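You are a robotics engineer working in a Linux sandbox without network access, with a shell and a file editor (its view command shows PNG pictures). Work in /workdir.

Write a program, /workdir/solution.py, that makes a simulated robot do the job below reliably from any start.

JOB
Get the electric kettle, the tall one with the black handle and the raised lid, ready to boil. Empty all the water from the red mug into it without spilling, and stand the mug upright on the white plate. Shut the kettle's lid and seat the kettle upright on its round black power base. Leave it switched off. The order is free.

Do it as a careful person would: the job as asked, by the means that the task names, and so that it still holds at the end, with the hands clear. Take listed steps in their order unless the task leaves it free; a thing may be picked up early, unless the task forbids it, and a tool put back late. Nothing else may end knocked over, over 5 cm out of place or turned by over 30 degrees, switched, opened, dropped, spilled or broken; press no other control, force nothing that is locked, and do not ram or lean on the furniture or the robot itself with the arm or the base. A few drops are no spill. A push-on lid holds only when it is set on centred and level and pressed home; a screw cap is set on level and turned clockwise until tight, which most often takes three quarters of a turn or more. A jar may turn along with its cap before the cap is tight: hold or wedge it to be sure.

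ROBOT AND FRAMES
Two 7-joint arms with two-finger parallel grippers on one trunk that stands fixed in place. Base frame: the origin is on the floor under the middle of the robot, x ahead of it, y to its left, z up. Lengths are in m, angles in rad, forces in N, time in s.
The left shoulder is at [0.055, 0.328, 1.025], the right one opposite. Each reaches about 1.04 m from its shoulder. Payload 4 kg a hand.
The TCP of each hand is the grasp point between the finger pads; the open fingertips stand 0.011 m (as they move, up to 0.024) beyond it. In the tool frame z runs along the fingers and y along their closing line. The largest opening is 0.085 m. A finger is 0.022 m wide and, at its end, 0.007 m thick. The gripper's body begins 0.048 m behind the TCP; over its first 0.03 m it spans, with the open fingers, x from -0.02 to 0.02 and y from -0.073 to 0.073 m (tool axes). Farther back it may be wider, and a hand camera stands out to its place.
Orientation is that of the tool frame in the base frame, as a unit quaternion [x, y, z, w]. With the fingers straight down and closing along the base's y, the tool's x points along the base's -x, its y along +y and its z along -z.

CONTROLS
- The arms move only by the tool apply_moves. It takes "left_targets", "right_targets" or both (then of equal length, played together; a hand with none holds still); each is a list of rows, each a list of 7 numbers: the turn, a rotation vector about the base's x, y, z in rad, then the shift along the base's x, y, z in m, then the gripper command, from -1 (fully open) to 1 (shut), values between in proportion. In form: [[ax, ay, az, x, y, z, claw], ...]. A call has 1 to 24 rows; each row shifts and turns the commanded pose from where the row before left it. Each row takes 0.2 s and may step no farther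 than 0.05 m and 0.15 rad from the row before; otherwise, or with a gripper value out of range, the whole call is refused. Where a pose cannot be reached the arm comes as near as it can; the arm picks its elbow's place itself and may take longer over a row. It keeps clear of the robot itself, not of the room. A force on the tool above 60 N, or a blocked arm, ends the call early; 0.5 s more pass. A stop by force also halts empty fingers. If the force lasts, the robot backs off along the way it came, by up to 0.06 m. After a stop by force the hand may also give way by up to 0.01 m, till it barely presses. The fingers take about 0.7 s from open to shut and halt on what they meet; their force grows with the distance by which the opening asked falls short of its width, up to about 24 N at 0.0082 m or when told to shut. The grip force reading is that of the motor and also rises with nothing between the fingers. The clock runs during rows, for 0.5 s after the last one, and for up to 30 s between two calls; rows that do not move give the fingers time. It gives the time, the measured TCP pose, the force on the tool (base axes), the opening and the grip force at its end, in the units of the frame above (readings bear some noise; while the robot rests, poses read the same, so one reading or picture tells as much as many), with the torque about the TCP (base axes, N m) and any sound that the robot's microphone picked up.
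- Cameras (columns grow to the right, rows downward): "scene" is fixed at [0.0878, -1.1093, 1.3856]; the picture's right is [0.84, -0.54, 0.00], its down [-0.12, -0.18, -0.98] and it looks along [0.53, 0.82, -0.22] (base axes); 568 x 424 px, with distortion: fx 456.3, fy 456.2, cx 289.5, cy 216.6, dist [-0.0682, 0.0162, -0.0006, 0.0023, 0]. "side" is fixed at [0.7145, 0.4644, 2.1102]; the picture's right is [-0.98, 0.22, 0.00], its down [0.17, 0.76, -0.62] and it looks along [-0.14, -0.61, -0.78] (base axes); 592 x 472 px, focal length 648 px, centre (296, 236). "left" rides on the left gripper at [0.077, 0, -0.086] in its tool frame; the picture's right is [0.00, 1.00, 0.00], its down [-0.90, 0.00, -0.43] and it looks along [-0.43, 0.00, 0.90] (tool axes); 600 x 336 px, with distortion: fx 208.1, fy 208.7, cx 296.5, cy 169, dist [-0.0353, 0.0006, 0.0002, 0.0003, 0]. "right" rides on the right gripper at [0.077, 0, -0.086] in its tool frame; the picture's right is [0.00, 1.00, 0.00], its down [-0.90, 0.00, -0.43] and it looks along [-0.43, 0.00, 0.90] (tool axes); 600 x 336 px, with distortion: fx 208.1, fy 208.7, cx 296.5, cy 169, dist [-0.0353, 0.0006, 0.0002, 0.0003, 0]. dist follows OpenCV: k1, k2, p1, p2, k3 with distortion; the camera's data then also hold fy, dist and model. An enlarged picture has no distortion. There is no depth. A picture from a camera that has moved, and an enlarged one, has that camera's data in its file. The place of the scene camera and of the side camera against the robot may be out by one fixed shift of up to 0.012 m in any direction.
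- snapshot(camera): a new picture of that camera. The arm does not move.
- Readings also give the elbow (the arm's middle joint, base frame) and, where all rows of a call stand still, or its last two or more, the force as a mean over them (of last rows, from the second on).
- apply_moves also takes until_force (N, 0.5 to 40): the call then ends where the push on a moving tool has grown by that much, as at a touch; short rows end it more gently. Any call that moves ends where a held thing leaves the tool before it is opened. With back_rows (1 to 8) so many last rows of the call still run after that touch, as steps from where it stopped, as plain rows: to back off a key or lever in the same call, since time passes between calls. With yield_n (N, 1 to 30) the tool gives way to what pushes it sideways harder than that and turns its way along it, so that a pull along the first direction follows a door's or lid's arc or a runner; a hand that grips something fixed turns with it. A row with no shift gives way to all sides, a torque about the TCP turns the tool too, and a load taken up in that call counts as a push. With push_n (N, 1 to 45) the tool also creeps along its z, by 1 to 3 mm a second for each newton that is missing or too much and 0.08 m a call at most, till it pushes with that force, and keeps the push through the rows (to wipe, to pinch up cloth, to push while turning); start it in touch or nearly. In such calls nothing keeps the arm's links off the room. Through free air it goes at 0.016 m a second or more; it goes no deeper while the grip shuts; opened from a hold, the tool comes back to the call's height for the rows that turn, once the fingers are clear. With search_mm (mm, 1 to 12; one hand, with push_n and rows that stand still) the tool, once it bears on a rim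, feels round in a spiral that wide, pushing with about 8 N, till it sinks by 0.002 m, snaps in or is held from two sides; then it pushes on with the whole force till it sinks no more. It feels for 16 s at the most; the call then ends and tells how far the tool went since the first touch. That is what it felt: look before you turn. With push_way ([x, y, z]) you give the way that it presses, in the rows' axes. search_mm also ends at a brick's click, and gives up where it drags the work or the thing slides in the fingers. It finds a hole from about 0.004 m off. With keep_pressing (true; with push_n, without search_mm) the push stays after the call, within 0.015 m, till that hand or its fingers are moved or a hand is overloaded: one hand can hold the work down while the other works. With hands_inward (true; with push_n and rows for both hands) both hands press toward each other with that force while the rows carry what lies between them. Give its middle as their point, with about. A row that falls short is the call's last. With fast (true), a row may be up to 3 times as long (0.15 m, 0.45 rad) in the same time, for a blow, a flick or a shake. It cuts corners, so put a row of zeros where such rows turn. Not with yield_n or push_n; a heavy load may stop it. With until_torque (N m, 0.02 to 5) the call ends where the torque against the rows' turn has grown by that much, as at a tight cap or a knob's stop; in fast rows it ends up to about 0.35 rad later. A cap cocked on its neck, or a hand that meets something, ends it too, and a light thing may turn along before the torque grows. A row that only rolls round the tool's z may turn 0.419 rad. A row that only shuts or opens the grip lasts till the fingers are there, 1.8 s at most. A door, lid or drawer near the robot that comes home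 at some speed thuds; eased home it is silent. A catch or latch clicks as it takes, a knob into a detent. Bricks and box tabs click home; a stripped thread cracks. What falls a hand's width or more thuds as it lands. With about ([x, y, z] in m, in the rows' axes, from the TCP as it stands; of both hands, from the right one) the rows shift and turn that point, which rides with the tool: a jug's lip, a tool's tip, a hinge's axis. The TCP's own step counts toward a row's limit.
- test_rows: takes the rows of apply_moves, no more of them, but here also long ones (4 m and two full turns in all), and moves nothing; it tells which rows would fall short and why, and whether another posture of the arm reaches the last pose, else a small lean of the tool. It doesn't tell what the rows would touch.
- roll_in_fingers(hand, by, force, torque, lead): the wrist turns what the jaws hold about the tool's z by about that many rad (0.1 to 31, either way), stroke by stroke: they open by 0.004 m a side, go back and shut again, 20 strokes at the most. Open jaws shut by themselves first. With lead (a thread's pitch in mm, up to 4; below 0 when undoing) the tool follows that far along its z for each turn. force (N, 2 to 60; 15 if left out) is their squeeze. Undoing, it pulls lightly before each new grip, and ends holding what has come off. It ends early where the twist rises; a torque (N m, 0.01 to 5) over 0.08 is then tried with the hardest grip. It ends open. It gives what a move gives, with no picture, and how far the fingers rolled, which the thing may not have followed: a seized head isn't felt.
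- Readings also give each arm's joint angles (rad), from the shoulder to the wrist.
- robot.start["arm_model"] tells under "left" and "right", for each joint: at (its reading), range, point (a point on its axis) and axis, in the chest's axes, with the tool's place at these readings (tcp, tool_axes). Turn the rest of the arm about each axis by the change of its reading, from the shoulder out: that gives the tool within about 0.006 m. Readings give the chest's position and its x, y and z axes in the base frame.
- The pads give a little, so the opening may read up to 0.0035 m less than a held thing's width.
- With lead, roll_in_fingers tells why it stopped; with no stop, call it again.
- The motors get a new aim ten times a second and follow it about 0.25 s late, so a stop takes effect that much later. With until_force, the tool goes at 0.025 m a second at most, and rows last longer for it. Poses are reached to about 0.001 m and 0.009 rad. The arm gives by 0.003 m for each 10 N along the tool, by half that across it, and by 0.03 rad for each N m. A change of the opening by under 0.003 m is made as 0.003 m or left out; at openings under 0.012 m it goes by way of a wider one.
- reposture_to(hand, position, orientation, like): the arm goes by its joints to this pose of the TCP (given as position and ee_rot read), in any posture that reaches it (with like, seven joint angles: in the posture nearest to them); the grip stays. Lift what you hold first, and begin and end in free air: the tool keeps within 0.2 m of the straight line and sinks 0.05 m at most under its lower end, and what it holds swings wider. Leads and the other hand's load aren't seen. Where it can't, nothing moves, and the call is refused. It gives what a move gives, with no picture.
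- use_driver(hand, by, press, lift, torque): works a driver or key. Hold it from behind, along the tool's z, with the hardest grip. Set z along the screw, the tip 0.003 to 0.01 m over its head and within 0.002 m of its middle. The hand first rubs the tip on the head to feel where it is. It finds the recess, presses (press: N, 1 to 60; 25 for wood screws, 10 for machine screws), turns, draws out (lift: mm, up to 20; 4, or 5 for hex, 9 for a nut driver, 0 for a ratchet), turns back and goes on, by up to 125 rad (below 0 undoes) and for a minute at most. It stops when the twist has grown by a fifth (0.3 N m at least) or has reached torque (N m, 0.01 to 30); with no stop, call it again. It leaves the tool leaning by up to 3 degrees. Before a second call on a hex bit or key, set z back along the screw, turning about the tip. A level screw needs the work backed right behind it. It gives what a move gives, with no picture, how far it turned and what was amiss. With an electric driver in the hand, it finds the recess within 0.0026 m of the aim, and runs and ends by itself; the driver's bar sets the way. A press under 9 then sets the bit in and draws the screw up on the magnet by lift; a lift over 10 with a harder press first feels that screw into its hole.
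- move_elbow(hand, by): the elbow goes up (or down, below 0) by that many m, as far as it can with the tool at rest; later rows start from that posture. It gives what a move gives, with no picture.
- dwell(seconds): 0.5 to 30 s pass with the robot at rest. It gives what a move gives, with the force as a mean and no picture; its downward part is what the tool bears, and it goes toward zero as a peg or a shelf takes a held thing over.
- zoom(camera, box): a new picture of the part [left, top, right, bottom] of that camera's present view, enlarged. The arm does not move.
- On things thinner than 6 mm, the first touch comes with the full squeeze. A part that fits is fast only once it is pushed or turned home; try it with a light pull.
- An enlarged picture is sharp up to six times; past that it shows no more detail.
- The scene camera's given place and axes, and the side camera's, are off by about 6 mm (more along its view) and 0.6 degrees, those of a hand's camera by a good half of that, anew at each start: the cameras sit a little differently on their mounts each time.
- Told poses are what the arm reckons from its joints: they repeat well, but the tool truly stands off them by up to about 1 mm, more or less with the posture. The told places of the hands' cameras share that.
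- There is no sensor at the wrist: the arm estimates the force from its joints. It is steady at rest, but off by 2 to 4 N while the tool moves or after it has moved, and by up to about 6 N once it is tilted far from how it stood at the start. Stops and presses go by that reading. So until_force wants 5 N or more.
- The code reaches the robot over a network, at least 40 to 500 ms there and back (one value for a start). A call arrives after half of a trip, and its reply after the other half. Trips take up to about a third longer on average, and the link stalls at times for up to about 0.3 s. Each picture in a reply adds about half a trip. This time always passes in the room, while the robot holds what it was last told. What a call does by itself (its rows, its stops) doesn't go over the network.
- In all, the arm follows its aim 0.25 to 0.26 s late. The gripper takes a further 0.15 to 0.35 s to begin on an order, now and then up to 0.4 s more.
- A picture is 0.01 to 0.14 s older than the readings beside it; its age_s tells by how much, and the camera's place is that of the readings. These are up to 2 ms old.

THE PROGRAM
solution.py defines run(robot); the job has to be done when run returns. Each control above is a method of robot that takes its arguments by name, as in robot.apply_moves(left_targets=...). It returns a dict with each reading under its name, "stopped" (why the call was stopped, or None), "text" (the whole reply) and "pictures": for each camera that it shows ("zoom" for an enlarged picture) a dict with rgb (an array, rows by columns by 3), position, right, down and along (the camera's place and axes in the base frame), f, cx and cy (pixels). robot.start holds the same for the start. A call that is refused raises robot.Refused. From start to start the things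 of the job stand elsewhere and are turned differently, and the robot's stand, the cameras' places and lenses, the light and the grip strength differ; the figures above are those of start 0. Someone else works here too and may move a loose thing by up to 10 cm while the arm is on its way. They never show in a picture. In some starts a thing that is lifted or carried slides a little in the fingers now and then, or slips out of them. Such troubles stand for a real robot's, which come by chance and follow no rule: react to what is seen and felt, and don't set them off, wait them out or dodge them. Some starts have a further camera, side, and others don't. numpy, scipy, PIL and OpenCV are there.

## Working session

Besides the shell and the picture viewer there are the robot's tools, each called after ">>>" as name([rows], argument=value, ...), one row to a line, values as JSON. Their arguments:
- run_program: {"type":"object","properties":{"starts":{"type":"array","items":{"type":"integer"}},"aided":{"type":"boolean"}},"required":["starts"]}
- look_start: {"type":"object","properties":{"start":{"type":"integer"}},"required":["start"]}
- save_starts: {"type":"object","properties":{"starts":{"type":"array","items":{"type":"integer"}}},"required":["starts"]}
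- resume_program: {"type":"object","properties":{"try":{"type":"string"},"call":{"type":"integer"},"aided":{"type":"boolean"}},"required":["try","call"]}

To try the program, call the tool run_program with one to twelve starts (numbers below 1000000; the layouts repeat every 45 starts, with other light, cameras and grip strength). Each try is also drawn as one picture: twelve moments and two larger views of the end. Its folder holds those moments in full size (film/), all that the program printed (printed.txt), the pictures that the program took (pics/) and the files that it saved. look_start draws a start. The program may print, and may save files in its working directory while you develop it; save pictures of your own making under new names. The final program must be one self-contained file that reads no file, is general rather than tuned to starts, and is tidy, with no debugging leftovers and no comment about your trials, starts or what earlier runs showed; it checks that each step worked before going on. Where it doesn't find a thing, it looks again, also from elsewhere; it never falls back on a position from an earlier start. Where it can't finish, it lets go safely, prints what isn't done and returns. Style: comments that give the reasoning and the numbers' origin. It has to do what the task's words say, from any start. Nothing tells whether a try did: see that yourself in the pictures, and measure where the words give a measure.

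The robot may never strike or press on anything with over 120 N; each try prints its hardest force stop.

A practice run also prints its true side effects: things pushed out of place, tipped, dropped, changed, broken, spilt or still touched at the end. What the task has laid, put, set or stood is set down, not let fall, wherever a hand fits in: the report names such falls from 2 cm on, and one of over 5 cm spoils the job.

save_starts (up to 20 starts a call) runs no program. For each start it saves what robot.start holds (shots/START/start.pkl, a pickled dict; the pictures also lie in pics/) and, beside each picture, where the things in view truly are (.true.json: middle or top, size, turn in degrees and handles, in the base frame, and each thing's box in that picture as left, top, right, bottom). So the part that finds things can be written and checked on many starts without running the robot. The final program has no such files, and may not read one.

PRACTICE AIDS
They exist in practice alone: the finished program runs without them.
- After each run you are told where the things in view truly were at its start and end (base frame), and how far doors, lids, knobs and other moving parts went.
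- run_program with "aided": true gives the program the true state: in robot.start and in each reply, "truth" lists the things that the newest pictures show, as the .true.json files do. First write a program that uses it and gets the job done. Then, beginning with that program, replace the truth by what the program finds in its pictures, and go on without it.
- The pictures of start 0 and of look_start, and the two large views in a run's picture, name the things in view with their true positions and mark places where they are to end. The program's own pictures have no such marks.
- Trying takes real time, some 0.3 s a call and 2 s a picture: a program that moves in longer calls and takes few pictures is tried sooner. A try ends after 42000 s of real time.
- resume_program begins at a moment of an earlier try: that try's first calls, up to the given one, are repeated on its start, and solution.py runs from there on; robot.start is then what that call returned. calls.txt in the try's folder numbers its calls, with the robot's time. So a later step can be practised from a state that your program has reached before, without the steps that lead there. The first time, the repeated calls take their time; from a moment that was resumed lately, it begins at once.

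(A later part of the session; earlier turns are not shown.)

```bash
cd /workdir && cat src/d_plan.py
```

```text
# ---------------------------------------------------------------- planning

# A stretch of each of n candidate moves: the tool's poses (n x m), the opening, the thing carried
# with its n poses in the tool frame, and the things that may come nearer than usual, and how near.
Leg = namedtuple("Leg", "path gap load near", defaults=(None, {}))
Plan = namedtuple("Plan", "cost arm paths angles gap")
# Ways to hold a thing: its n poses in the tool frame with their costs, and the openings before and on it.
Grasps = namedtuple("Grasps", "thing holds costs gap width")

ROOM, EASE = 0.012, 0.04  # the least clearance allowed, and the one past which more is worth nothing
TOUCH = -1.0  # the clearance allowed to a thing that is meant to be touched
BACK = 0.1  # from this far back the hand goes in for a grasp
HIGH = 1.33  # the raised lid ends at 1.24, and a change of posture may sink the tool by 0.05
POUR = 112 * DEG  # the mug runs dry at about 100 degrees

# Places high over the front of the worktop from which a hand sees it: TCP, azimuth, pitch.
# The first one is where the hand waits and watches while the other one works.
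LOOKOUTS = {side: [aimed(place, azimuth * DEG, pitch * DEG) for place, azimuth, pitch in rows] for side, rows in {
    "right": [([0.45, -0.58, 1.36], 30, 30), ([0.45, -0.33, 1.35], 0, 50), ([0.50, -0.06, 1.35], 10, 50),
              ([0.58, -0.30, 1.35], -30, 45), ([0.45, -0.62, 1.35], -5, 45)],
    "left": [([0.52, 0.36, 1.36], -62, 20), ([0.40, 0.24, 1.38], -40, 35), ([0.68, 0.26, 1.36], -80, 22)]}.items()}


def pitch_of(tool):
    return np.arcsin(np.clip(-tool[..., 2, 2], -1, 1))


def raised(arm, tool):
    """The tool taken up above all things; made less steep, and drawn in, as the arm needs to get there."""
    outward = heading(bearing(origin(tool) - arm.chain.shoulder))
    steep = np.maximum(pitch_of(tool) - 55 * DEG, 0)
    tool = turned(tool, origin(tool), steep[..., None] * np.cross(outward, UP))
    lift = np.maximum(HIGH - origin(tool)[..., 2], 0)[..., None] * UP
    wrist = origin(backed(tool, WRIST)) + lift - arm.chain.shoulder
    span = np.sqrt(np.maximum(0.66 ** 2 - wrist[..., 2] ** 2, 0.3 ** 2))
    excess = np.maximum(norm(wrist[..., :2]) - span, 0)
    return shifted(tool, lift - excess[..., None] * heading(bearing(wrist)))


def approach(arm, grasps):
    """Down from above, then in along the fingers."""
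    grasp = grasps.thing.pose @ inverse(grasps.holds)
    ready = backed(grasp, BACK)
    return [Leg(route([raised(arm, ready), ready], [4]), grasps.gap),
            Leg(line(ready, grasp, 8), grasps.gap, None, {grasps.thing: -0.001})]


def retreat(arm, grasp, gap, thing):
    ready = backed(grasp, BACK)
    return [Leg(route([grasp, ready, raised(arm, ready)], [4, 4])[:, 1:], gap, None, {thing: TOUCH})]


def spread(legs, index):
    """Legs repeated so that each candidate can go on in several ways."""
    return [leg._replace(path=leg.path[index], load=leg.load and (leg.load[0], leg.load[1][index])) for leg in legs]


class Planner:
    """Makes candidates for each step and ranks those that the arm can follow without touching."""

    def __init__(self, arms, things):
        self.arms, self.things = arms, things
        self.mug, self.kettle, self.plate, self.base = things
        self.waiting = {}  # for each arm, the spheres that cover the other one at its first lookout
        for arm, other in zip(arms, arms[::-1]):
            tool = LOOKOUTS[other.side][0]
            hull = np.vstack([placed_spheres(hand_hull(OPEN), tool),
                              spheres(other.chain.links(other.chain.postures(tool)[0]), 0.055)])
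            self.waiting[arm] = np.vstack([hull[hull[:, 3] > 0.02], spheres(origin(backed(tool, 0.035)), 0.07)])

    def stray(self, centres, radii):
        """How deep spheres dip into unknown space.

        Only the room between the robot and the things is known to be free. Beyond it stand walls
        and appliances, taken to be up to 0.35 m tall.
        """
        edge = [thing.place + circle(thing.RADIUS + thing.AROUND, 0, 16) for thing in self.things]
        outline = ConvexHull(np.vstack(edge + [[[0, 0.7, 0], [0, -0.7, 0]]])[:, :2]).equations
        outside = (centres[..., :2] @ outline[:, :2].T + outline[:, 2]).max(-1)
        return np.maximum(np.minimum(outside, COUNTER + 0.35 - centres[..., 2]) + radii, 0)

    def snug(self, hull):
        """Clearances for a move out of a tight spot: what is near the spheres already may stay as near."""
        rooms = {thing: (thing.distance(hull[:, :3]) - hull[:, 3]).min() - 0.003 for thing in self.things}
        return {thing: room for thing, room in rooms.items() if room < ROOM}

    def judge(self, arm, centres, radii, near):
        """The cost of spheres along each of n paths: infinite if they come too near to anything."""
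        spare = np.full(centres.shape[:-1], np.inf)
        radii, tight = np.broadcast_to(radii, spare.shape), np.zeros(spare.shape, bool)
        for thing in self.things:
            if near.get(thing) != TOUCH:
                close = norm(centres - thing.middle) < thing.REACH + EASE + radii
                room = thing.distance(centres[close]) - radii[close]
                tight[close] |= room < near.get(thing, ROOM)
                if thing not in near:
                    spare[close] = np.minimum(spare[close], room)
        big, other = radii > 0.03, self.waiting[arm]
        tight[big] |= (cdist(centres[big], other[:, :3]) - other[:, 3]).min(1) - radii[big] < 0.04
        cost = 25 * np.maximum(EASE - spare.min((1, 2)), 0) + 25 * self.stray(centres, radii).max((1, 2))
        return np.where(tight.any((1, 2)), np.inf, cost)

    def weigh(self, arm, legs, cost):
        """Adds to the costs what the hand and its load meet along the legs."""
        cost = cost.copy()
        for leg in legs:
            wrist = origin(backed(leg.path, WRIST))
            span = norm(wrist - arm.chain.shoulder)
            # The arm folds to 0.25 m and stretches to 0.735 m; the trunk stands behind x = 0.1.
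            cost[((span < 0.26) | (span > 0.725) | (wrist[..., 0] < 0.12)).any(1)] = np.inf
        worst = np.zeros(len(cost))
        for leg in legs:
            hand, near = hand_hull(leg.gap), {**leg.near, **({leg.load[0]: TOUCH} if leg.load else {})}
            alive = np.flatnonzero(np.isfinite(cost + worst))
            for part in np.array_split(alive, len(alive) // 200 + 1) if len(alive) else []:
                centres = apply(leg.path[part], hand[:, :3])
                added = self.judge(arm, centres, hand[:, 3], near)
                added[(centres[..., 2] - hand[:, 3]).min((1, 2)) < COUNTER + 0.01] = np.inf
                if leg.load:
                    hull, frames = leg.load[0].hull(), leg.path[part] @ leg.load[1][part, None]
                    added = np.maximum(added, self.judge(arm, apply(frames, hull[:, :3]), hull[:, 3], near))
                worst[part] = np.maximum(worst[part], added)
        return cost + worst

    def rank(self, arm, legs, cost, from_here=False):
        """The best plans among candidates, best first; from_here keeps the arm's present posture."""
        cost = self.weigh(arm, legs, cost)
        order = np.argsort(cost)[:np.isfinite(cost).sum()]
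        found = []
        for first in range(0, min(len(order), 480), 60):
            picked = order[first:first + 60]
            if len(found) >= 6 and cost[picked[0]] > found[0].cost:
                break
            paths = np.concatenate([leg.path[picked] for leg in legs], 1)
            if from_here:
                seeds = np.tile(arm.angles, (len(picked), 1))
            else:
                seeds = arm.chain.seeds(paths[:, 0])
                picked, paths = np.repeat(picked, 2), np.repeat(paths, 2, 0)
            postures, slack = arm.chain.follow(seeds, paths)
            good = np.flatnonzero(slack > (0 if from_here else 0.05))
            if len(good):
                links = arm.chain.links(postures[good])
                totals = cost[picked[good]] + 4 * np.maximum(0.4 - slack[good], 0)
                totals += self.judge(arm, links, 0.055, {leg.load[0]: TOUCH for leg in legs if leg.load})
                # An elbow that hangs out to the side sweeps over what stands beside the robot.
                totals += 20 * np.maximum(1.33 - links[..., 4, 2].min(1), 0)
                found += [Plan(total, arm, [leg.path[picked[i]] for leg in legs], postures[i, 0], legs[0].gap)
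                          for total, i in zip(totals, good) if np.isfinite(total)]
                found.sort(key=lambda plan: plan.cost)
        return found

    def fetch(self, arm, grasps, uses, sag=np.eye(4)):
        """Plans that take a thing and go on with one of the moves that uses(arm, tool, hold) offers."""
        legs = approach(arm, grasps)
        keep = np.flatnonzero(np.isfinite(self.weigh(arm, legs, grasps.costs)))
        if not len(keep):
            return []
        index, more, added = uses(arm, legs[-1].path[keep, -1], grasps.holds[keep] @ sag)
        return self.rank(arm, spread(legs, keep[index]) + more, grasps.costs[keep[index]] + added)

    def go_on(self, arm, uses):
        """The same for a thing that is held already."""
        return self.rank(arm, *uses(arm, arm.pose[None], arm.hold[None])[1:], from_here=True)

    def exits(self, arm):
        """Ways for an empty hand out from between the things and up.

        A finger in a handle's loop leaves it most freely on a flat way; so flat ways come first.
        """
        slope, length = choices(np.array([0, 0.5, 1, 1.6]) * pitch_of(arm.pose), [0.07, 0.11, 0.04, 0])
        way = np.sin(slope)[:, None] * UP - np.cos(slope)[:, None] * heading(bearing(arm.pose[:3, 2]))
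        clear = shifted(arm.pose, length[:, None] * way)
        near = self.snug(placed_spheres(hand_hull(arm.gap), arm.pose))
        legs = [Leg(line(arm.pose, clear, 8), arm.gap, None, near), Leg(line(clear, raised(arm, clear), 8), arm.gap)]
        return self.rank(arm, legs, np.abs(slope - 0.5 * pitch_of(arm.pose)) + 5 * np.abs(length - 0.08), from_here=True)

    # Both vessels are taken by the upright part of the handle, from the side, with one finger
    # through the loop. The jaws then close in the plane in which the weight tries to tip them and
    # hold by their shape, and the hand stays far from the water. It comes in a little from the
    # outside, which keeps its knuckle off the wall.

    def by_handle(self, thing):
        side, pitch = choices([-1, 1], np.array(thing.PITCHES) * DEG)
        tool = backed(aimed(thing.GRIP, side * thing.SKEW, pitch), thing.SHORT)
        return Grasps(thing, inverse(tool), 1.5 * np.abs(pitch - thing.PITCHES[0] * DEG), thing.GAP, thing.WIDTH)

    def by_body(self):
        """Across the mug's top from any side but those where a finger would meet the handle."""
        azimuth, pitch = choices(np.r_[-50:51:10, 130:231:10] * DEG, np.array([40, 55, 70, 89]) * DEG)
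        tool = backed(aimed([0, 0, Mug.HEIGHT - 0.02], azimuth, pitch), 0.002)
        costs = np.abs(np.sin(azimuth)) + 0.5 * np.abs(pitch - 55 * DEG)
        return Grasps(self.mug, inverse(tool), costs, OPEN, 2 * Mug.RADIUS)

    def swivels(self, grasps, yaw):
        """Turning a thing where it stands, as near to a yaw as one grasp allows; None if it is there."""
        thing = grasps.thing
        wanted = wrap(yaw - yaw_of(thing.pose))
        turns = wanted + np.arange(-360, 361, 10) * DEG
        turns = turns[(np.abs(wrap(turns - wanted)) < abs(wanted) - 15 * DEG) & (np.abs(turns) < 200 * DEG)]
        costs = 3 * np.abs(wrap(turns - wanted)) + 0.2 * np.abs(turns)
        near = self.snug(placed_spheres(thing.hull(), thing.pose))

        def uses(arm, tool, hold):
            index, pick = choices(np.arange(len(tool)), np.arange(len(turns)))
            turning = standing([0, 0, 0], np.outer(turns[pick], np.linspace(0, 1, 11)[1:]))
            path = thing.pose @ turning @ inverse(hold[index])[:, None]
            legs = [Leg(path, grasps.width, (thing, hold[index]), near)]
            return index, legs + retreat(arm, path[:, -1], grasps.gap, thing), costs[pick]
        return uses if len(turns) else None

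    # A carry has three legs, after each of which there is a look, and a fourth that does the work.

    def pours(self, arm, tool, hold):
        """The mug goes up, to the kettle, and through the tilt, over the lip opposite its handle."""
        index, yaw, side, extra, detour = choices(
            np.arange(len(tool)), np.arange(-180, 180, 15) * DEG, np.array([0, -20, 20, -40, 40]) * DEG,
            [0, 0.015, 0.035], [0.05, 0.13])
        tool, hold = tool[index], hold[index]
        mug = tool @ hold
        way = -heading(yaw + side)
        tilts = np.linspace(0, POUR, 9)
        # The lip stays as low as the mug's wall allows over the kettle's rim, 0.04 m behind it, and
        # short of the middle by the 0.012 m that the water flies on.
        height = 0.02 + np.maximum(np.minimum(Mug.HEIGHT * np.cos(tilts), 0.048 / np.tan(tilts + 1e-6)), 0)
        mouth = apply(self.kettle.pose, Kettle.HEIGHT * UP[None])
        lip = (mouth - 0.012 * way + extra[:, None] * UP)[:, None] + height[:, None] * UP
        from_lip = standing(-Mug.RADIUS * way - Mug.HEIGHT * UP, yaw)
        tilting = pose(lip, np.cross(UP, way)[:, None] * tilts[:, None]) @ from_lip[:, None]
        beside = shifted(tilting[:, 0], -detour[:, None] * way)
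        lifted = self.mug.at_height(self.mug.carried(mug), origin(beside)[:, 2])
        grip, load = inverse(hold)[:, None], (self.mug, hold)
        near = self.snug(placed_spheres(self.mug.hull(), self.mug.pose))
        legs = [Leg(route([mug, lifted], [4]) @ grip, Mug.WIDTH, load, {self.kettle: 0.005, **near}),
                Leg(line(lifted, beside, 7) @ grip, Mug.WIDTH, load),
                Leg(line(beside, tilting[:, 0], 2) @ grip, Mug.WIDTH, load),
                Leg(tilting[:, 1:] @ grip, Mug.WIDTH, load, {self.kettle: 0.009})]
        return index, legs, 40 * extra + 0.2 * np.abs(wrap(yaw - yaw_of(mug))) + 1.2 * np.abs(side) + detour

    def deliveries(self, thing, dish):
        """A vessel goes onto its dish, low over the worktop where there is room, and the hand away."""
        def uses(arm, tool, hold):
            index, yaw, bow, height = choices(
                np.arange(len(tool)), np.arange(-180, 180, 10) * DEG, [0, 0.06, 0.12, -0.1], [0.045, 0.135])
            tool, hold = tool[index], hold[index]
            now = tool @ hold
            landed = thing.landing(thing.carried(now), dish.seat() @ standing([0, 0, 0], yaw))
            hover = shifted(landed, 0.03 * UP)
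            level = np.maximum.reduce([COUNTER + height, thing.bottom(now), thing.bottom(hover)])
            lifted, over = thing.at_height(thing.carried(now), level), thing.at_height(hover, level)
            aside = np.cross(UP, unit(origin(over) - origin(lifted)))
            middle = shifted(line(lifted, over, 2)[:, 0], bow[:, None] * aside)
            grip, load = inverse(hold)[:, None], (thing, hold)
            near = {**self.snug(placed_spheres(thing.hull(), thing.pose)), dish: TOUCH}
            legs = [Leg(route([now, lifted], [2]) @ grip, thing.WIDTH, load, near),
                    Leg(line(lifted, middle, 6) @ grip, thing.WIDTH, load, near),
                    Leg(route([middle, over, hover], [6, 3])[:, 1:] @ grip, thing.WIDTH, load, {dish: TOUCH}),
                    Leg(line(hover, landed, 1) @ grip, thing.WIDTH, load, {self.plate: TOUCH, self.base: TOUCH})]
            cost = 2 * np.abs(bow) + 20 * (height - 0.045) + 0.15 * np.abs(wrap(yaw - yaw_of(now)))
            if thing is self.mug:  # a handle that points at the power base would stand in the kettle's way
                cost += 0.3 * np.maximum(np.cos(yaw - bearing(self.base.place - dish.place)), 0)
            return index, legs + retreat(arm, landed @ grip[:, 0], thing.GAP, thing), cost
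        return uses

    # The lid falls shut once it is pushed a little way, and latches when its knob is pressed.

    def nudges(self, arm):
        kettle = self.kettle
        azimuth, pitch = choices(np.arange(-120, 121, 15) * DEG, np.array([25, 40, 55]) * DEG)
        way = -kettle.pose[:3, 0]
        edge = apply(kettle.pose @ kettle.lid_frame(), np.array([[-0.02, 0, 0]]))[0]
        touch = backed(aimed(edge, azimuth, pitch), fingertip(0) - 0.005)
        ready, past = shifted(touch, -0.065 * way), shifted(touch, 0.03 * way)
        legs = [Leg(route([raised(arm, ready), ready], [4]), 0), Leg(line(ready, past, 4), 0, None, {kettle: TOUCH}),
                Leg(line(past, raised(arm, past), 2), 0, None, {kettle: TOUCH})]
        return self.rank(arm, legs, 0.5 * (1 - np.cos(azimuth - bearing(way))) + np.abs(pitch - 40 * DEG))

    def presses(self, arm):
        kettle = self.kettle
        azimuth, pitch = choices(np.arange(-120, 121, 15) * DEG, np.array([35, 45, 55, 65]) * DEG)
        knob = apply(kettle.pose @ kettle.lid_frame(), Kettle.KNOB[None])[0]
        touch = backed(aimed(knob + 0.007 * UP, azimuth, pitch), fingertip(0) - 0.003)
        ready = shifted(touch, 0.035 * UP)
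        legs = [Leg(route([raised(arm, ready), ready], [2]), 0), Leg(line(ready, touch, 2), 0, None, {kettle: TOUCH}),
                Leg(line(touch, raised(arm, ready), 2), 0, None, {kettle: TOUCH})]
        return self.rank(arm, legs, np.abs(pitch - 60 * DEG))
```

```bash
cd /workdir && cat src/h_handling.py src/i_job.py
```

```text
# ---------------------------------------------------------------- handling things

class Retry(Exception):
    """Something was not as expected; the step begins anew after a fresh look."""


# Two rounds of looking: for each stop, the lookouts that the hands go to.
ROUNDS = [[{"right": 0, "left": 0}, {"right": 1}, {"right": 2, "left": 0}],
          [{"right": 3, "left": 1}, {"right": 4, "left": 2}, {"right": 1, "left": 0}]]
EASY = 1.5  # a plan that costs less is not worth turning anything for


class Handling:
    """Moves that check themselves: getting about, taking, carrying and setting down."""

    def __init__(self, robot):
        self.arms = self.right, self.left = Arm(robot, "right"), Arm(robot, "left")
        self.things = self.mug, self.kettle, self.plate, self.base = Mug(), Kettle(), Plate(), Base()
        self.planner = Planner(self.arms, self.things)
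        self.eyes = Eyes(robot, self.arms, self.things)
        self.missing = list(self.things)
        self.grip = self.gap = None  # the tool in the frame of the thing last taken, and the opening before
        self.trail = []  # the tool's poses since then

    # Looking

    def find(self):
        """Looks for the missing things from one lookout after another."""
        for stops in ROUNDS:
            self.eyes.hunt(self.missing)
            for stop in stops:
                arms = [arm for arm in self.arms[::-1] if arm.side in stop]
                for arm in arms:
                    if not arm.load:
                        self.post(arm, stop[arm.side])
                self.eyes.glance([self.eyes.hands[arm] for arm in arms])
            if len(self.missing) == len(self.things):
                self.eyes.calibrate()
            self.missing = [thing for thing in self.missing if not self.eyes.identify(thing)]
            if not self.missing:
                return
        raise Failed(f"the {self.missing[0].name} was not found")

    def see(self, *things, spin=False):
        for thing in things:
            if not self.eyes.look(thing, spin):
                self.missing.append(thing)
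                raise Retry(f"the {thing.name} is not to be seen")

    def check_unmoved(self, planned, shift):
        for thing, before in planned.items():
            if not alike(before, thing.pose, shift, 12 * DEG):
                raise Retry(f"the {thing.name} has moved")

    def watch(self, arm):
        """Sees how the load hangs; if need be the other hand looks from elsewhere."""
        seen = self.eyes.look(arm.load)
        other = self.other(arm)
        for number in (1, 2):
            seen = seen or self.post(other, number) and self.eyes.look(arm.load)
        self.post(other)
        if not seen:
            raise Retry(f"the {arm.load.name} is not seen in the hand")

    # Getting about

    def other(self, arm):
        return self.left if arm is self.right else self.right

    def travel(self, arm, goal, angles=None):
        """From one high pose to another: straight if that ends in the posture wanted, else by the joints."""
        path = line(arm.pose, goal, 12)
        postures, slack = arm.chain.follow(arm.angles[None], path[None])
        direct = slack[0] > 0.1 and (angles is None or np.abs(postures[0, -1] - angles).max() < 0.8)
        if direct and arm.can_follow(path) and not arm.move(goal, step=0.04, turn=0.13) and arm.at(goal):
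            return True
        if angles is None:
            angles = arm.chain.postures(goal)[0]
        if arm.reposture(angles, goal):
            return True
        for way in ([goal], [raised(arm, aimed(arm.chain.shoulder + [0.4, 0, 0], 0, 50 * DEG)), goal]):
            path = route([arm.pose, *way], [8] * len(way))[1:]
            if arm.can_follow(path) and not arm.move(path):
                arm.reposture(angles, goal)
                return arm.at(goal)
        return False

    def post(self, arm, number=0):
        goal = LOOKOUTS[arm.side][number]
        return arm.at(goal) or self.travel(arm, goal)

    def go(self, arm, path, **options):
        """Moves along a path. A load bends the arm a little, so the end need only be near."""
        stopped = arm.move(path, **options)
        if stopped or not alike(arm.pose, np.reshape(path, (-1, 4, 4))[-1], 0.025 if arm.load else 0.008, 0.15):
            raise Retry(stopped or "the arm fell short")

    def begin(self, plans):
        """Takes the arm down the first leg of the best plan that the robot itself can follow."""
        planned = {thing: thing.pose for thing in (self.mug, self.kettle)}
        for plan in plans[:8]:
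            arm = plan.arm
            self.post(self.other(arm))
            if self.travel(arm, plan.paths[0][0], plan.angles) and arm.can_follow(np.concatenate(plan.paths)):
                arm.set_gap(plan.gap)
                for thing in planned:
                    self.eyes.look(thing)
                self.check_unmoved(planned, 0.012)
                self.go(arm, plan.paths[0])
                return plan
        raise Retry("no way found for the arm")

    def confirmed(self, plans):
        """The best plan from the arm's present posture that the robot itself can follow."""
        return next((plan for plan in plans[:12] if plan.arm.can_follow(np.concatenate(plan.paths))), None)

    def withdraw(self, arm):
        """Takes an empty hand out from between the things and up."""
        if origin(arm.pose)[2] < HIGH - 0.02:
            plan = self.confirmed(self.planner.exits(arm))
            clear = plan.paths[0][-1] if plan else backed(arm.pose, BACK)
            arm.move(clear, step=0.012)
            arm.move(raised(arm, clear))

    # Taking and setting down

    def take(self, plans, grasps):
        """Goes in for a grasp in stages, following small shifts of the thing, and shuts the fingers."""
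        thing, planned = grasps.thing, grasps.thing.pose
        plan = self.begin(plans)
        arm, self.grip, self.gap = plan.arm, inverse(planned) @ plan.paths[1][-1], grasps.gap
        for short, options in ((0.045, {"step": 0.012}), (0, {"step": 0.005, "until_force": 9})):
            self.see(thing, spin=short > 0)
            self.check_unmoved({thing: planned}, 0.015)
            self.go(arm, backed(thing.pose @ self.grip, short), **options)
        arm.set_gap(0)
        if abs(arm.gap - grasps.width) > 0.007:
            arm.set_gap(grasps.gap)
            raise Retry(f"the fingers missed the {thing.name}")
        arm.load, arm.hold, self.trail = thing, inverse(arm.pose) @ thing.pose, []
        return plan

    def carry(self, arm, frames, step=0.015, turn=0.06):
        """Takes the load through these poses, and looks at it."""
        self.go(arm, frames @ inverse(arm.hold), step=step, turn=turn)
        self.watch(arm)

    def lift(self, arm):
        """Raises the load a little at a time, since it sags as it takes its weight, till it hangs free."""
        thing = arm.load
        floor = thing.bottom(thing.pose)
        for _ in range(5):
            self.carry(arm, thing.at_height(thing.carried(thing.pose), floor + thing.RISE), step=0.005)
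            if thing.bottom(thing.pose) > floor + thing.RISE / 2 and alike(thing.pose, thing.carried(thing.pose), 1, 0.07):
                return
        raise Retry(f"the {thing.name} does not hang free")

    def convey(self, arm, uses, target):
        """Takes the load through the first three legs of a carry; gives its poses for the fourth."""
        plan = self.confirmed(self.planner.go_on(arm, uses))
        if not plan:
            self.put_back(arm)
            raise Retry("no way found to carry it on")
        load, hold, aim = arm.load, arm.hold, target.pose
        for path in plan.paths[:3]:
            self.trail.append(arm.pose)
            self.carry(arm, path @ hold)
            if target is self.base and norm((load.place - target.place)[:2]) < 0.17:
                self.eyes.peek(target)  # the kettle hides most of it
            else:
                self.see(target)
            self.check_unmoved({target: aim}, 0.01)
            if not alike(hold, arm.hold, 0.012, 8 * DEG):
                raise Retry(f"the {load.name} has slid in the fingers")
        return target.pose @ inverse(aim) @ plan.paths[3] @ hold

    def set_down(self, arm, seat):
        """Lands the load's lowest point, lets the load tip level about it, and opens once it stands."""
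        thing = arm.load
        rest = seat @ standing([0, 0, 0], yaw_of(thing.pose))
        self.carry(arm, shifted(thing.landing(thing.carried(thing.pose), rest), 0.012 * UP), step=0.006)
        landed = thing.landing(thing.pose, rest) @ inverse(arm.hold)
        level = shifted(landed, origin(rest @ inverse(arm.hold)) - origin(landed))
        # The arm springs back by up to 1 mm for each N that it is relieved of.
        path = [shifted(landed, 0.005 * UP), landed, level, shifted(level, -0.03 * UP)]
        if not arm.move(path, step=0.003, until_force=thing.WEIGHT + 4):
            raise Retry(f"the {thing.name} met nothing to stand on")
        self.release(arm)

    def release(self, arm):
        """Opens, centres the fingers on what they held, so that they do not hook it, and goes away."""
        thing, arm.load = arm.load, None
        arm.set_gap(self.gap)
        if self.eyes.look(thing) and alike(arm.pose, thing.pose @ self.grip, 0.04, 0.6):
            arm.move(thing.pose @ self.grip, step=0.005, turn=0.05, until_force=8)
        self.withdraw(arm)

    def put_back(self, arm):
        """Takes the load back the way it came, sets it down there and lets go."""
        if self.trail:
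            arm.move(shifted(np.array(self.trail[::-1]), 0.01 * UP), step=0.015, turn=0.06)
        arm.move(shifted(arm.pose, -0.1 * UP), step=0.004, until_force=arm.load.WEIGHT + 4)
        self.release(arm)

    def recover(self):
        """Brings the hands into a state from which a step can begin."""
        for arm in self.arms:
            if arm.load and arm.gap < 0.004 and not self.eyes.look(arm.load):
                self.missing.append(arm.load)
                arm.load = None
            if not arm.load:
                self.withdraw(arm)

    # Turning vessels to where the arm can work with them

    def grasps_to_turn(self, thing):
        return self.planner.by_body() if thing is self.mug else self.planner.by_handle(thing)

    def swivel_plans(self, thing, yaw):
        """Plans for either arm that turn a thing on the spot a good deal nearer to a yaw."""
        grasps = self.grasps_to_turn(thing)
        uses = self.planner.swivels(grasps, yaw)
        return sorted((plan for arm in self.arms for plan in self.planner.fetch(arm, grasps, uses)),
                      key=lambda plan: plan.cost) if uses else []

    def swivel(self, thing, plans):
        before = thing.pose
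        plan = self.take(plans, self.grasps_to_turn(thing))
        arm = plan.arm
        arm.move(thing.pose @ inverse(before) @ plan.paths[2], step=0.012, turn=0.07)
        self.release(arm)
        self.see(thing)

    def cost_if_turned(self, planning, yaws):
        before = {thing: thing.pose for thing in yaws}
        for thing, yaw in yaws.items():
            thing.pose = thing.pose @ standing([0, 0, 0], yaw - yaw_of(thing.pose))
        plans = planning()
        for thing, frame in before.items():
            thing.pose = frame
        return plans[0].cost if plans else np.inf

    def arranged(self, planning, aims):
        """The plans for a step, after turning vessels toward some of their aims if that is worth it."""
        for _ in range(5):
            plans = planning()
            least, chosen = plans[0].cost if plans else np.inf, None
            if least < EASY:
                break
            options = [[None] + [(thing, yaw, found) for yaw in np.array(yaws) * DEG
                                 for found in [self.swivel_plans(thing, yaw)] if found] for thing, yaws in aims.items()]
            mixes = [[turn for turn in mix if turn] for mix in product(*options)][1:]
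            efforts = [sum(1 + found[0].cost / 2 for _, _, found in mix) for mix in mixes]
            for effort, mix in sorted(zip(efforts, mixes), key=lambda pair: pair[0]):
                if effort < least - 0.3:
                    cost = effort + self.cost_if_turned(planning, {thing: yaw for thing, yaw, _ in mix})
                    least, chosen = min((least, chosen), (cost, mix), key=lambda pair: pair[0])
            if not chosen:
                break
            thing, _, found = chosen[0]
            self.swivel(thing, found)
        else:
            plans = planning()
        return plans

    def pick_up(self, thing, uses, aims):
        """Has the right hand hold a vessel in a way that lets it go on; it may do so already."""
        if self.right.load is not thing:
            self.see(*self.things)
            grasps, sag = self.planner.by_handle(thing), thing.sagged(thing.SAG)
            self.take(self.arranged(lambda: self.planner.fetch(self.right, grasps, uses, sag), aims), grasps)
            self.lift(self.right)


# ---------------------------------------------------------------- the job

class Job(Handling):
    """The four steps. Each can be begun anew at any point, and ends with a check of its result."""

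    def empty_mug(self):
        arm, mug = self.right, self.mug
        # With its handle at these yaws the mug suits the right hand, and the raised lid is out of the way.
        self.pick_up(mug, self.planner.pours, {self.kettle: [110, 60, 160, -30], mug: [-50, 180]})
        tilting = self.convey(arm, self.planner.pours, self.kettle)
        upright = mug.carried(mug.pose)
        try:
            # The mug may sag further as it tips, so each stretch is aimed anew.
            for stretch in (tilting[:4], tilting[4:], tilting[-1:]):
                self.carry(arm, stretch, turn=0.04)
            arm.rest(1.5)
            if tilt_of(mug.pose) < POUR - 8 * DEG:
                raise Retry("the mug was not tipped far enough")
        finally:
            done = tilting[tilt_of(tilting) < tilt_of(mug.pose)]
            arm.move(np.concatenate([done[::-1], upright[None]]) @ inverse(arm.hold), step=0.02, turn=0.09)

    def stands_on(self, thing, dish, offset, tilt):
        self.see(thing)
        self.eyes.peek(dish)
        on_seat = inverse(dish.seat()) @ thing.pose
        return norm(origin(on_seat)[:2]) < offset and tilt_of(on_seat) < tilt

    def mug_placed(self):
        return self.stands_on(self.mug, self.plate, 0.03, 9 * DEG)

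    def kettle_seated(self):
        return self.stands_on(self.kettle, self.base, 0.008, 9 * DEG)

    def deliver(self, thing, dish, aims, done):
        if self.right.load or not done():
            uses = self.planner.deliveries(thing, dish)
            self.pick_up(thing, uses, {thing: aims})
            self.convey(self.right, uses, dish)
            self.set_down(self.right, dish.seat())
            if not done():
                raise Retry(f"the {thing.name} does not stand well on the {dish.name}")

    def place_mug(self):
        self.deliver(self.mug, self.plate, [-50, 180], self.mug_placed)

    def seat_kettle(self):
        self.deliver(self.kettle, self.base, [110, 80, -50], self.kettle_seated)

    def reach_lid(self, moves):
        """Brings shut fingers to the start of a move at the lid; gives the arm and the legs that remain."""
        def planning():
            plans = moves(self.right)
            if not plans or plans[0].cost > EASY:
                plans = sorted(plans + moves(self.left), key=lambda plan: plan.cost)
            return plans

        plans = self.arranged(planning, {self.kettle: [110, 180, -90]})
        planned = self.kettle.pose
        plan = self.begin(plans)
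        self.see(self.kettle)
        self.check_unmoved({self.kettle: planned}, 0.012)
        return plan.arm, [shifted(path, self.kettle.place - origin(planned)) for path in plan.paths[1:]]

    def shut_lid(self):
        self.see(self.kettle, self.mug)
        if self.eyes.lid_raised():
            arm, (push, away) = self.reach_lid(self.planner.nudges)
            self.go(arm, push, step=0.008)
            self.go(arm, away)
            if self.eyes.lid_raised():
                raise Retry("the lid stayed up")
        arm, (down, away) = self.reach_lid(self.planner.presses)
        arm.heard, strokes = "", 0
        touched = arm.move([down[0], shifted(down[-1], -0.012 * UP)], step=0.004, until_force=6)
        # Each stroke adds about 4 N. The stiffest catch takes 40 N; one that is home already stays silent.
        while touched and "click" not in arm.heard and arm.force[2] < 45 and strokes < 14:
            arm.play([[0, 0, 0, 0, 0, -0.004, arm.claw]])
            strokes += 1
        latched = "click" in arm.heard or arm.force[2] >= 45
        arm.move(shifted(arm.pose, (0.01 + 0.004 * strokes) * UP), step=0.01)
        arm.move(away)
        if not latched or self.eyes.lid_raised():
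            raise Retry("the lid did not latch")

    def attempt(self, step):
        for _ in range(12):
            try:
                if self.missing:
                    self.find()
                return step()
            except Retry as trouble:
                reason = str(trouble)
                self.recover()
        raise Failed(reason)

    def work(self, open_steps):
        """Does the steps, striking each from the list; then sees that all still holds with the hands clear."""
        for arm in self.arms:
            arm.move(raised(arm, arm.pose), step=0.04)
        while open_steps:
            self.attempt(open_steps[0])
            del open_steps[0]
        for step in (self.place_mug, self.seat_kettle):
            open_steps.append(step)
            self.post(self.right)
            self.attempt(step)
            open_steps.clear()


def run(robot):
    job = Job(robot)
    open_steps = [job.empty_mug, job.place_mug, job.shut_lid, job.seat_kettle]
    try:
        job.work(open_steps)
        print("Done: mug emptied and on the plate, lid shut, kettle on its base.")
    except (Failed, robot.Refused) as reason:
        print(f"Not done: {', '.join(step.__name__.replace('_', ' ') for step in open_steps)} ({reason}).")
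        for arm in job.arms:
            if arm.load:
                job.put_back(arm)
```

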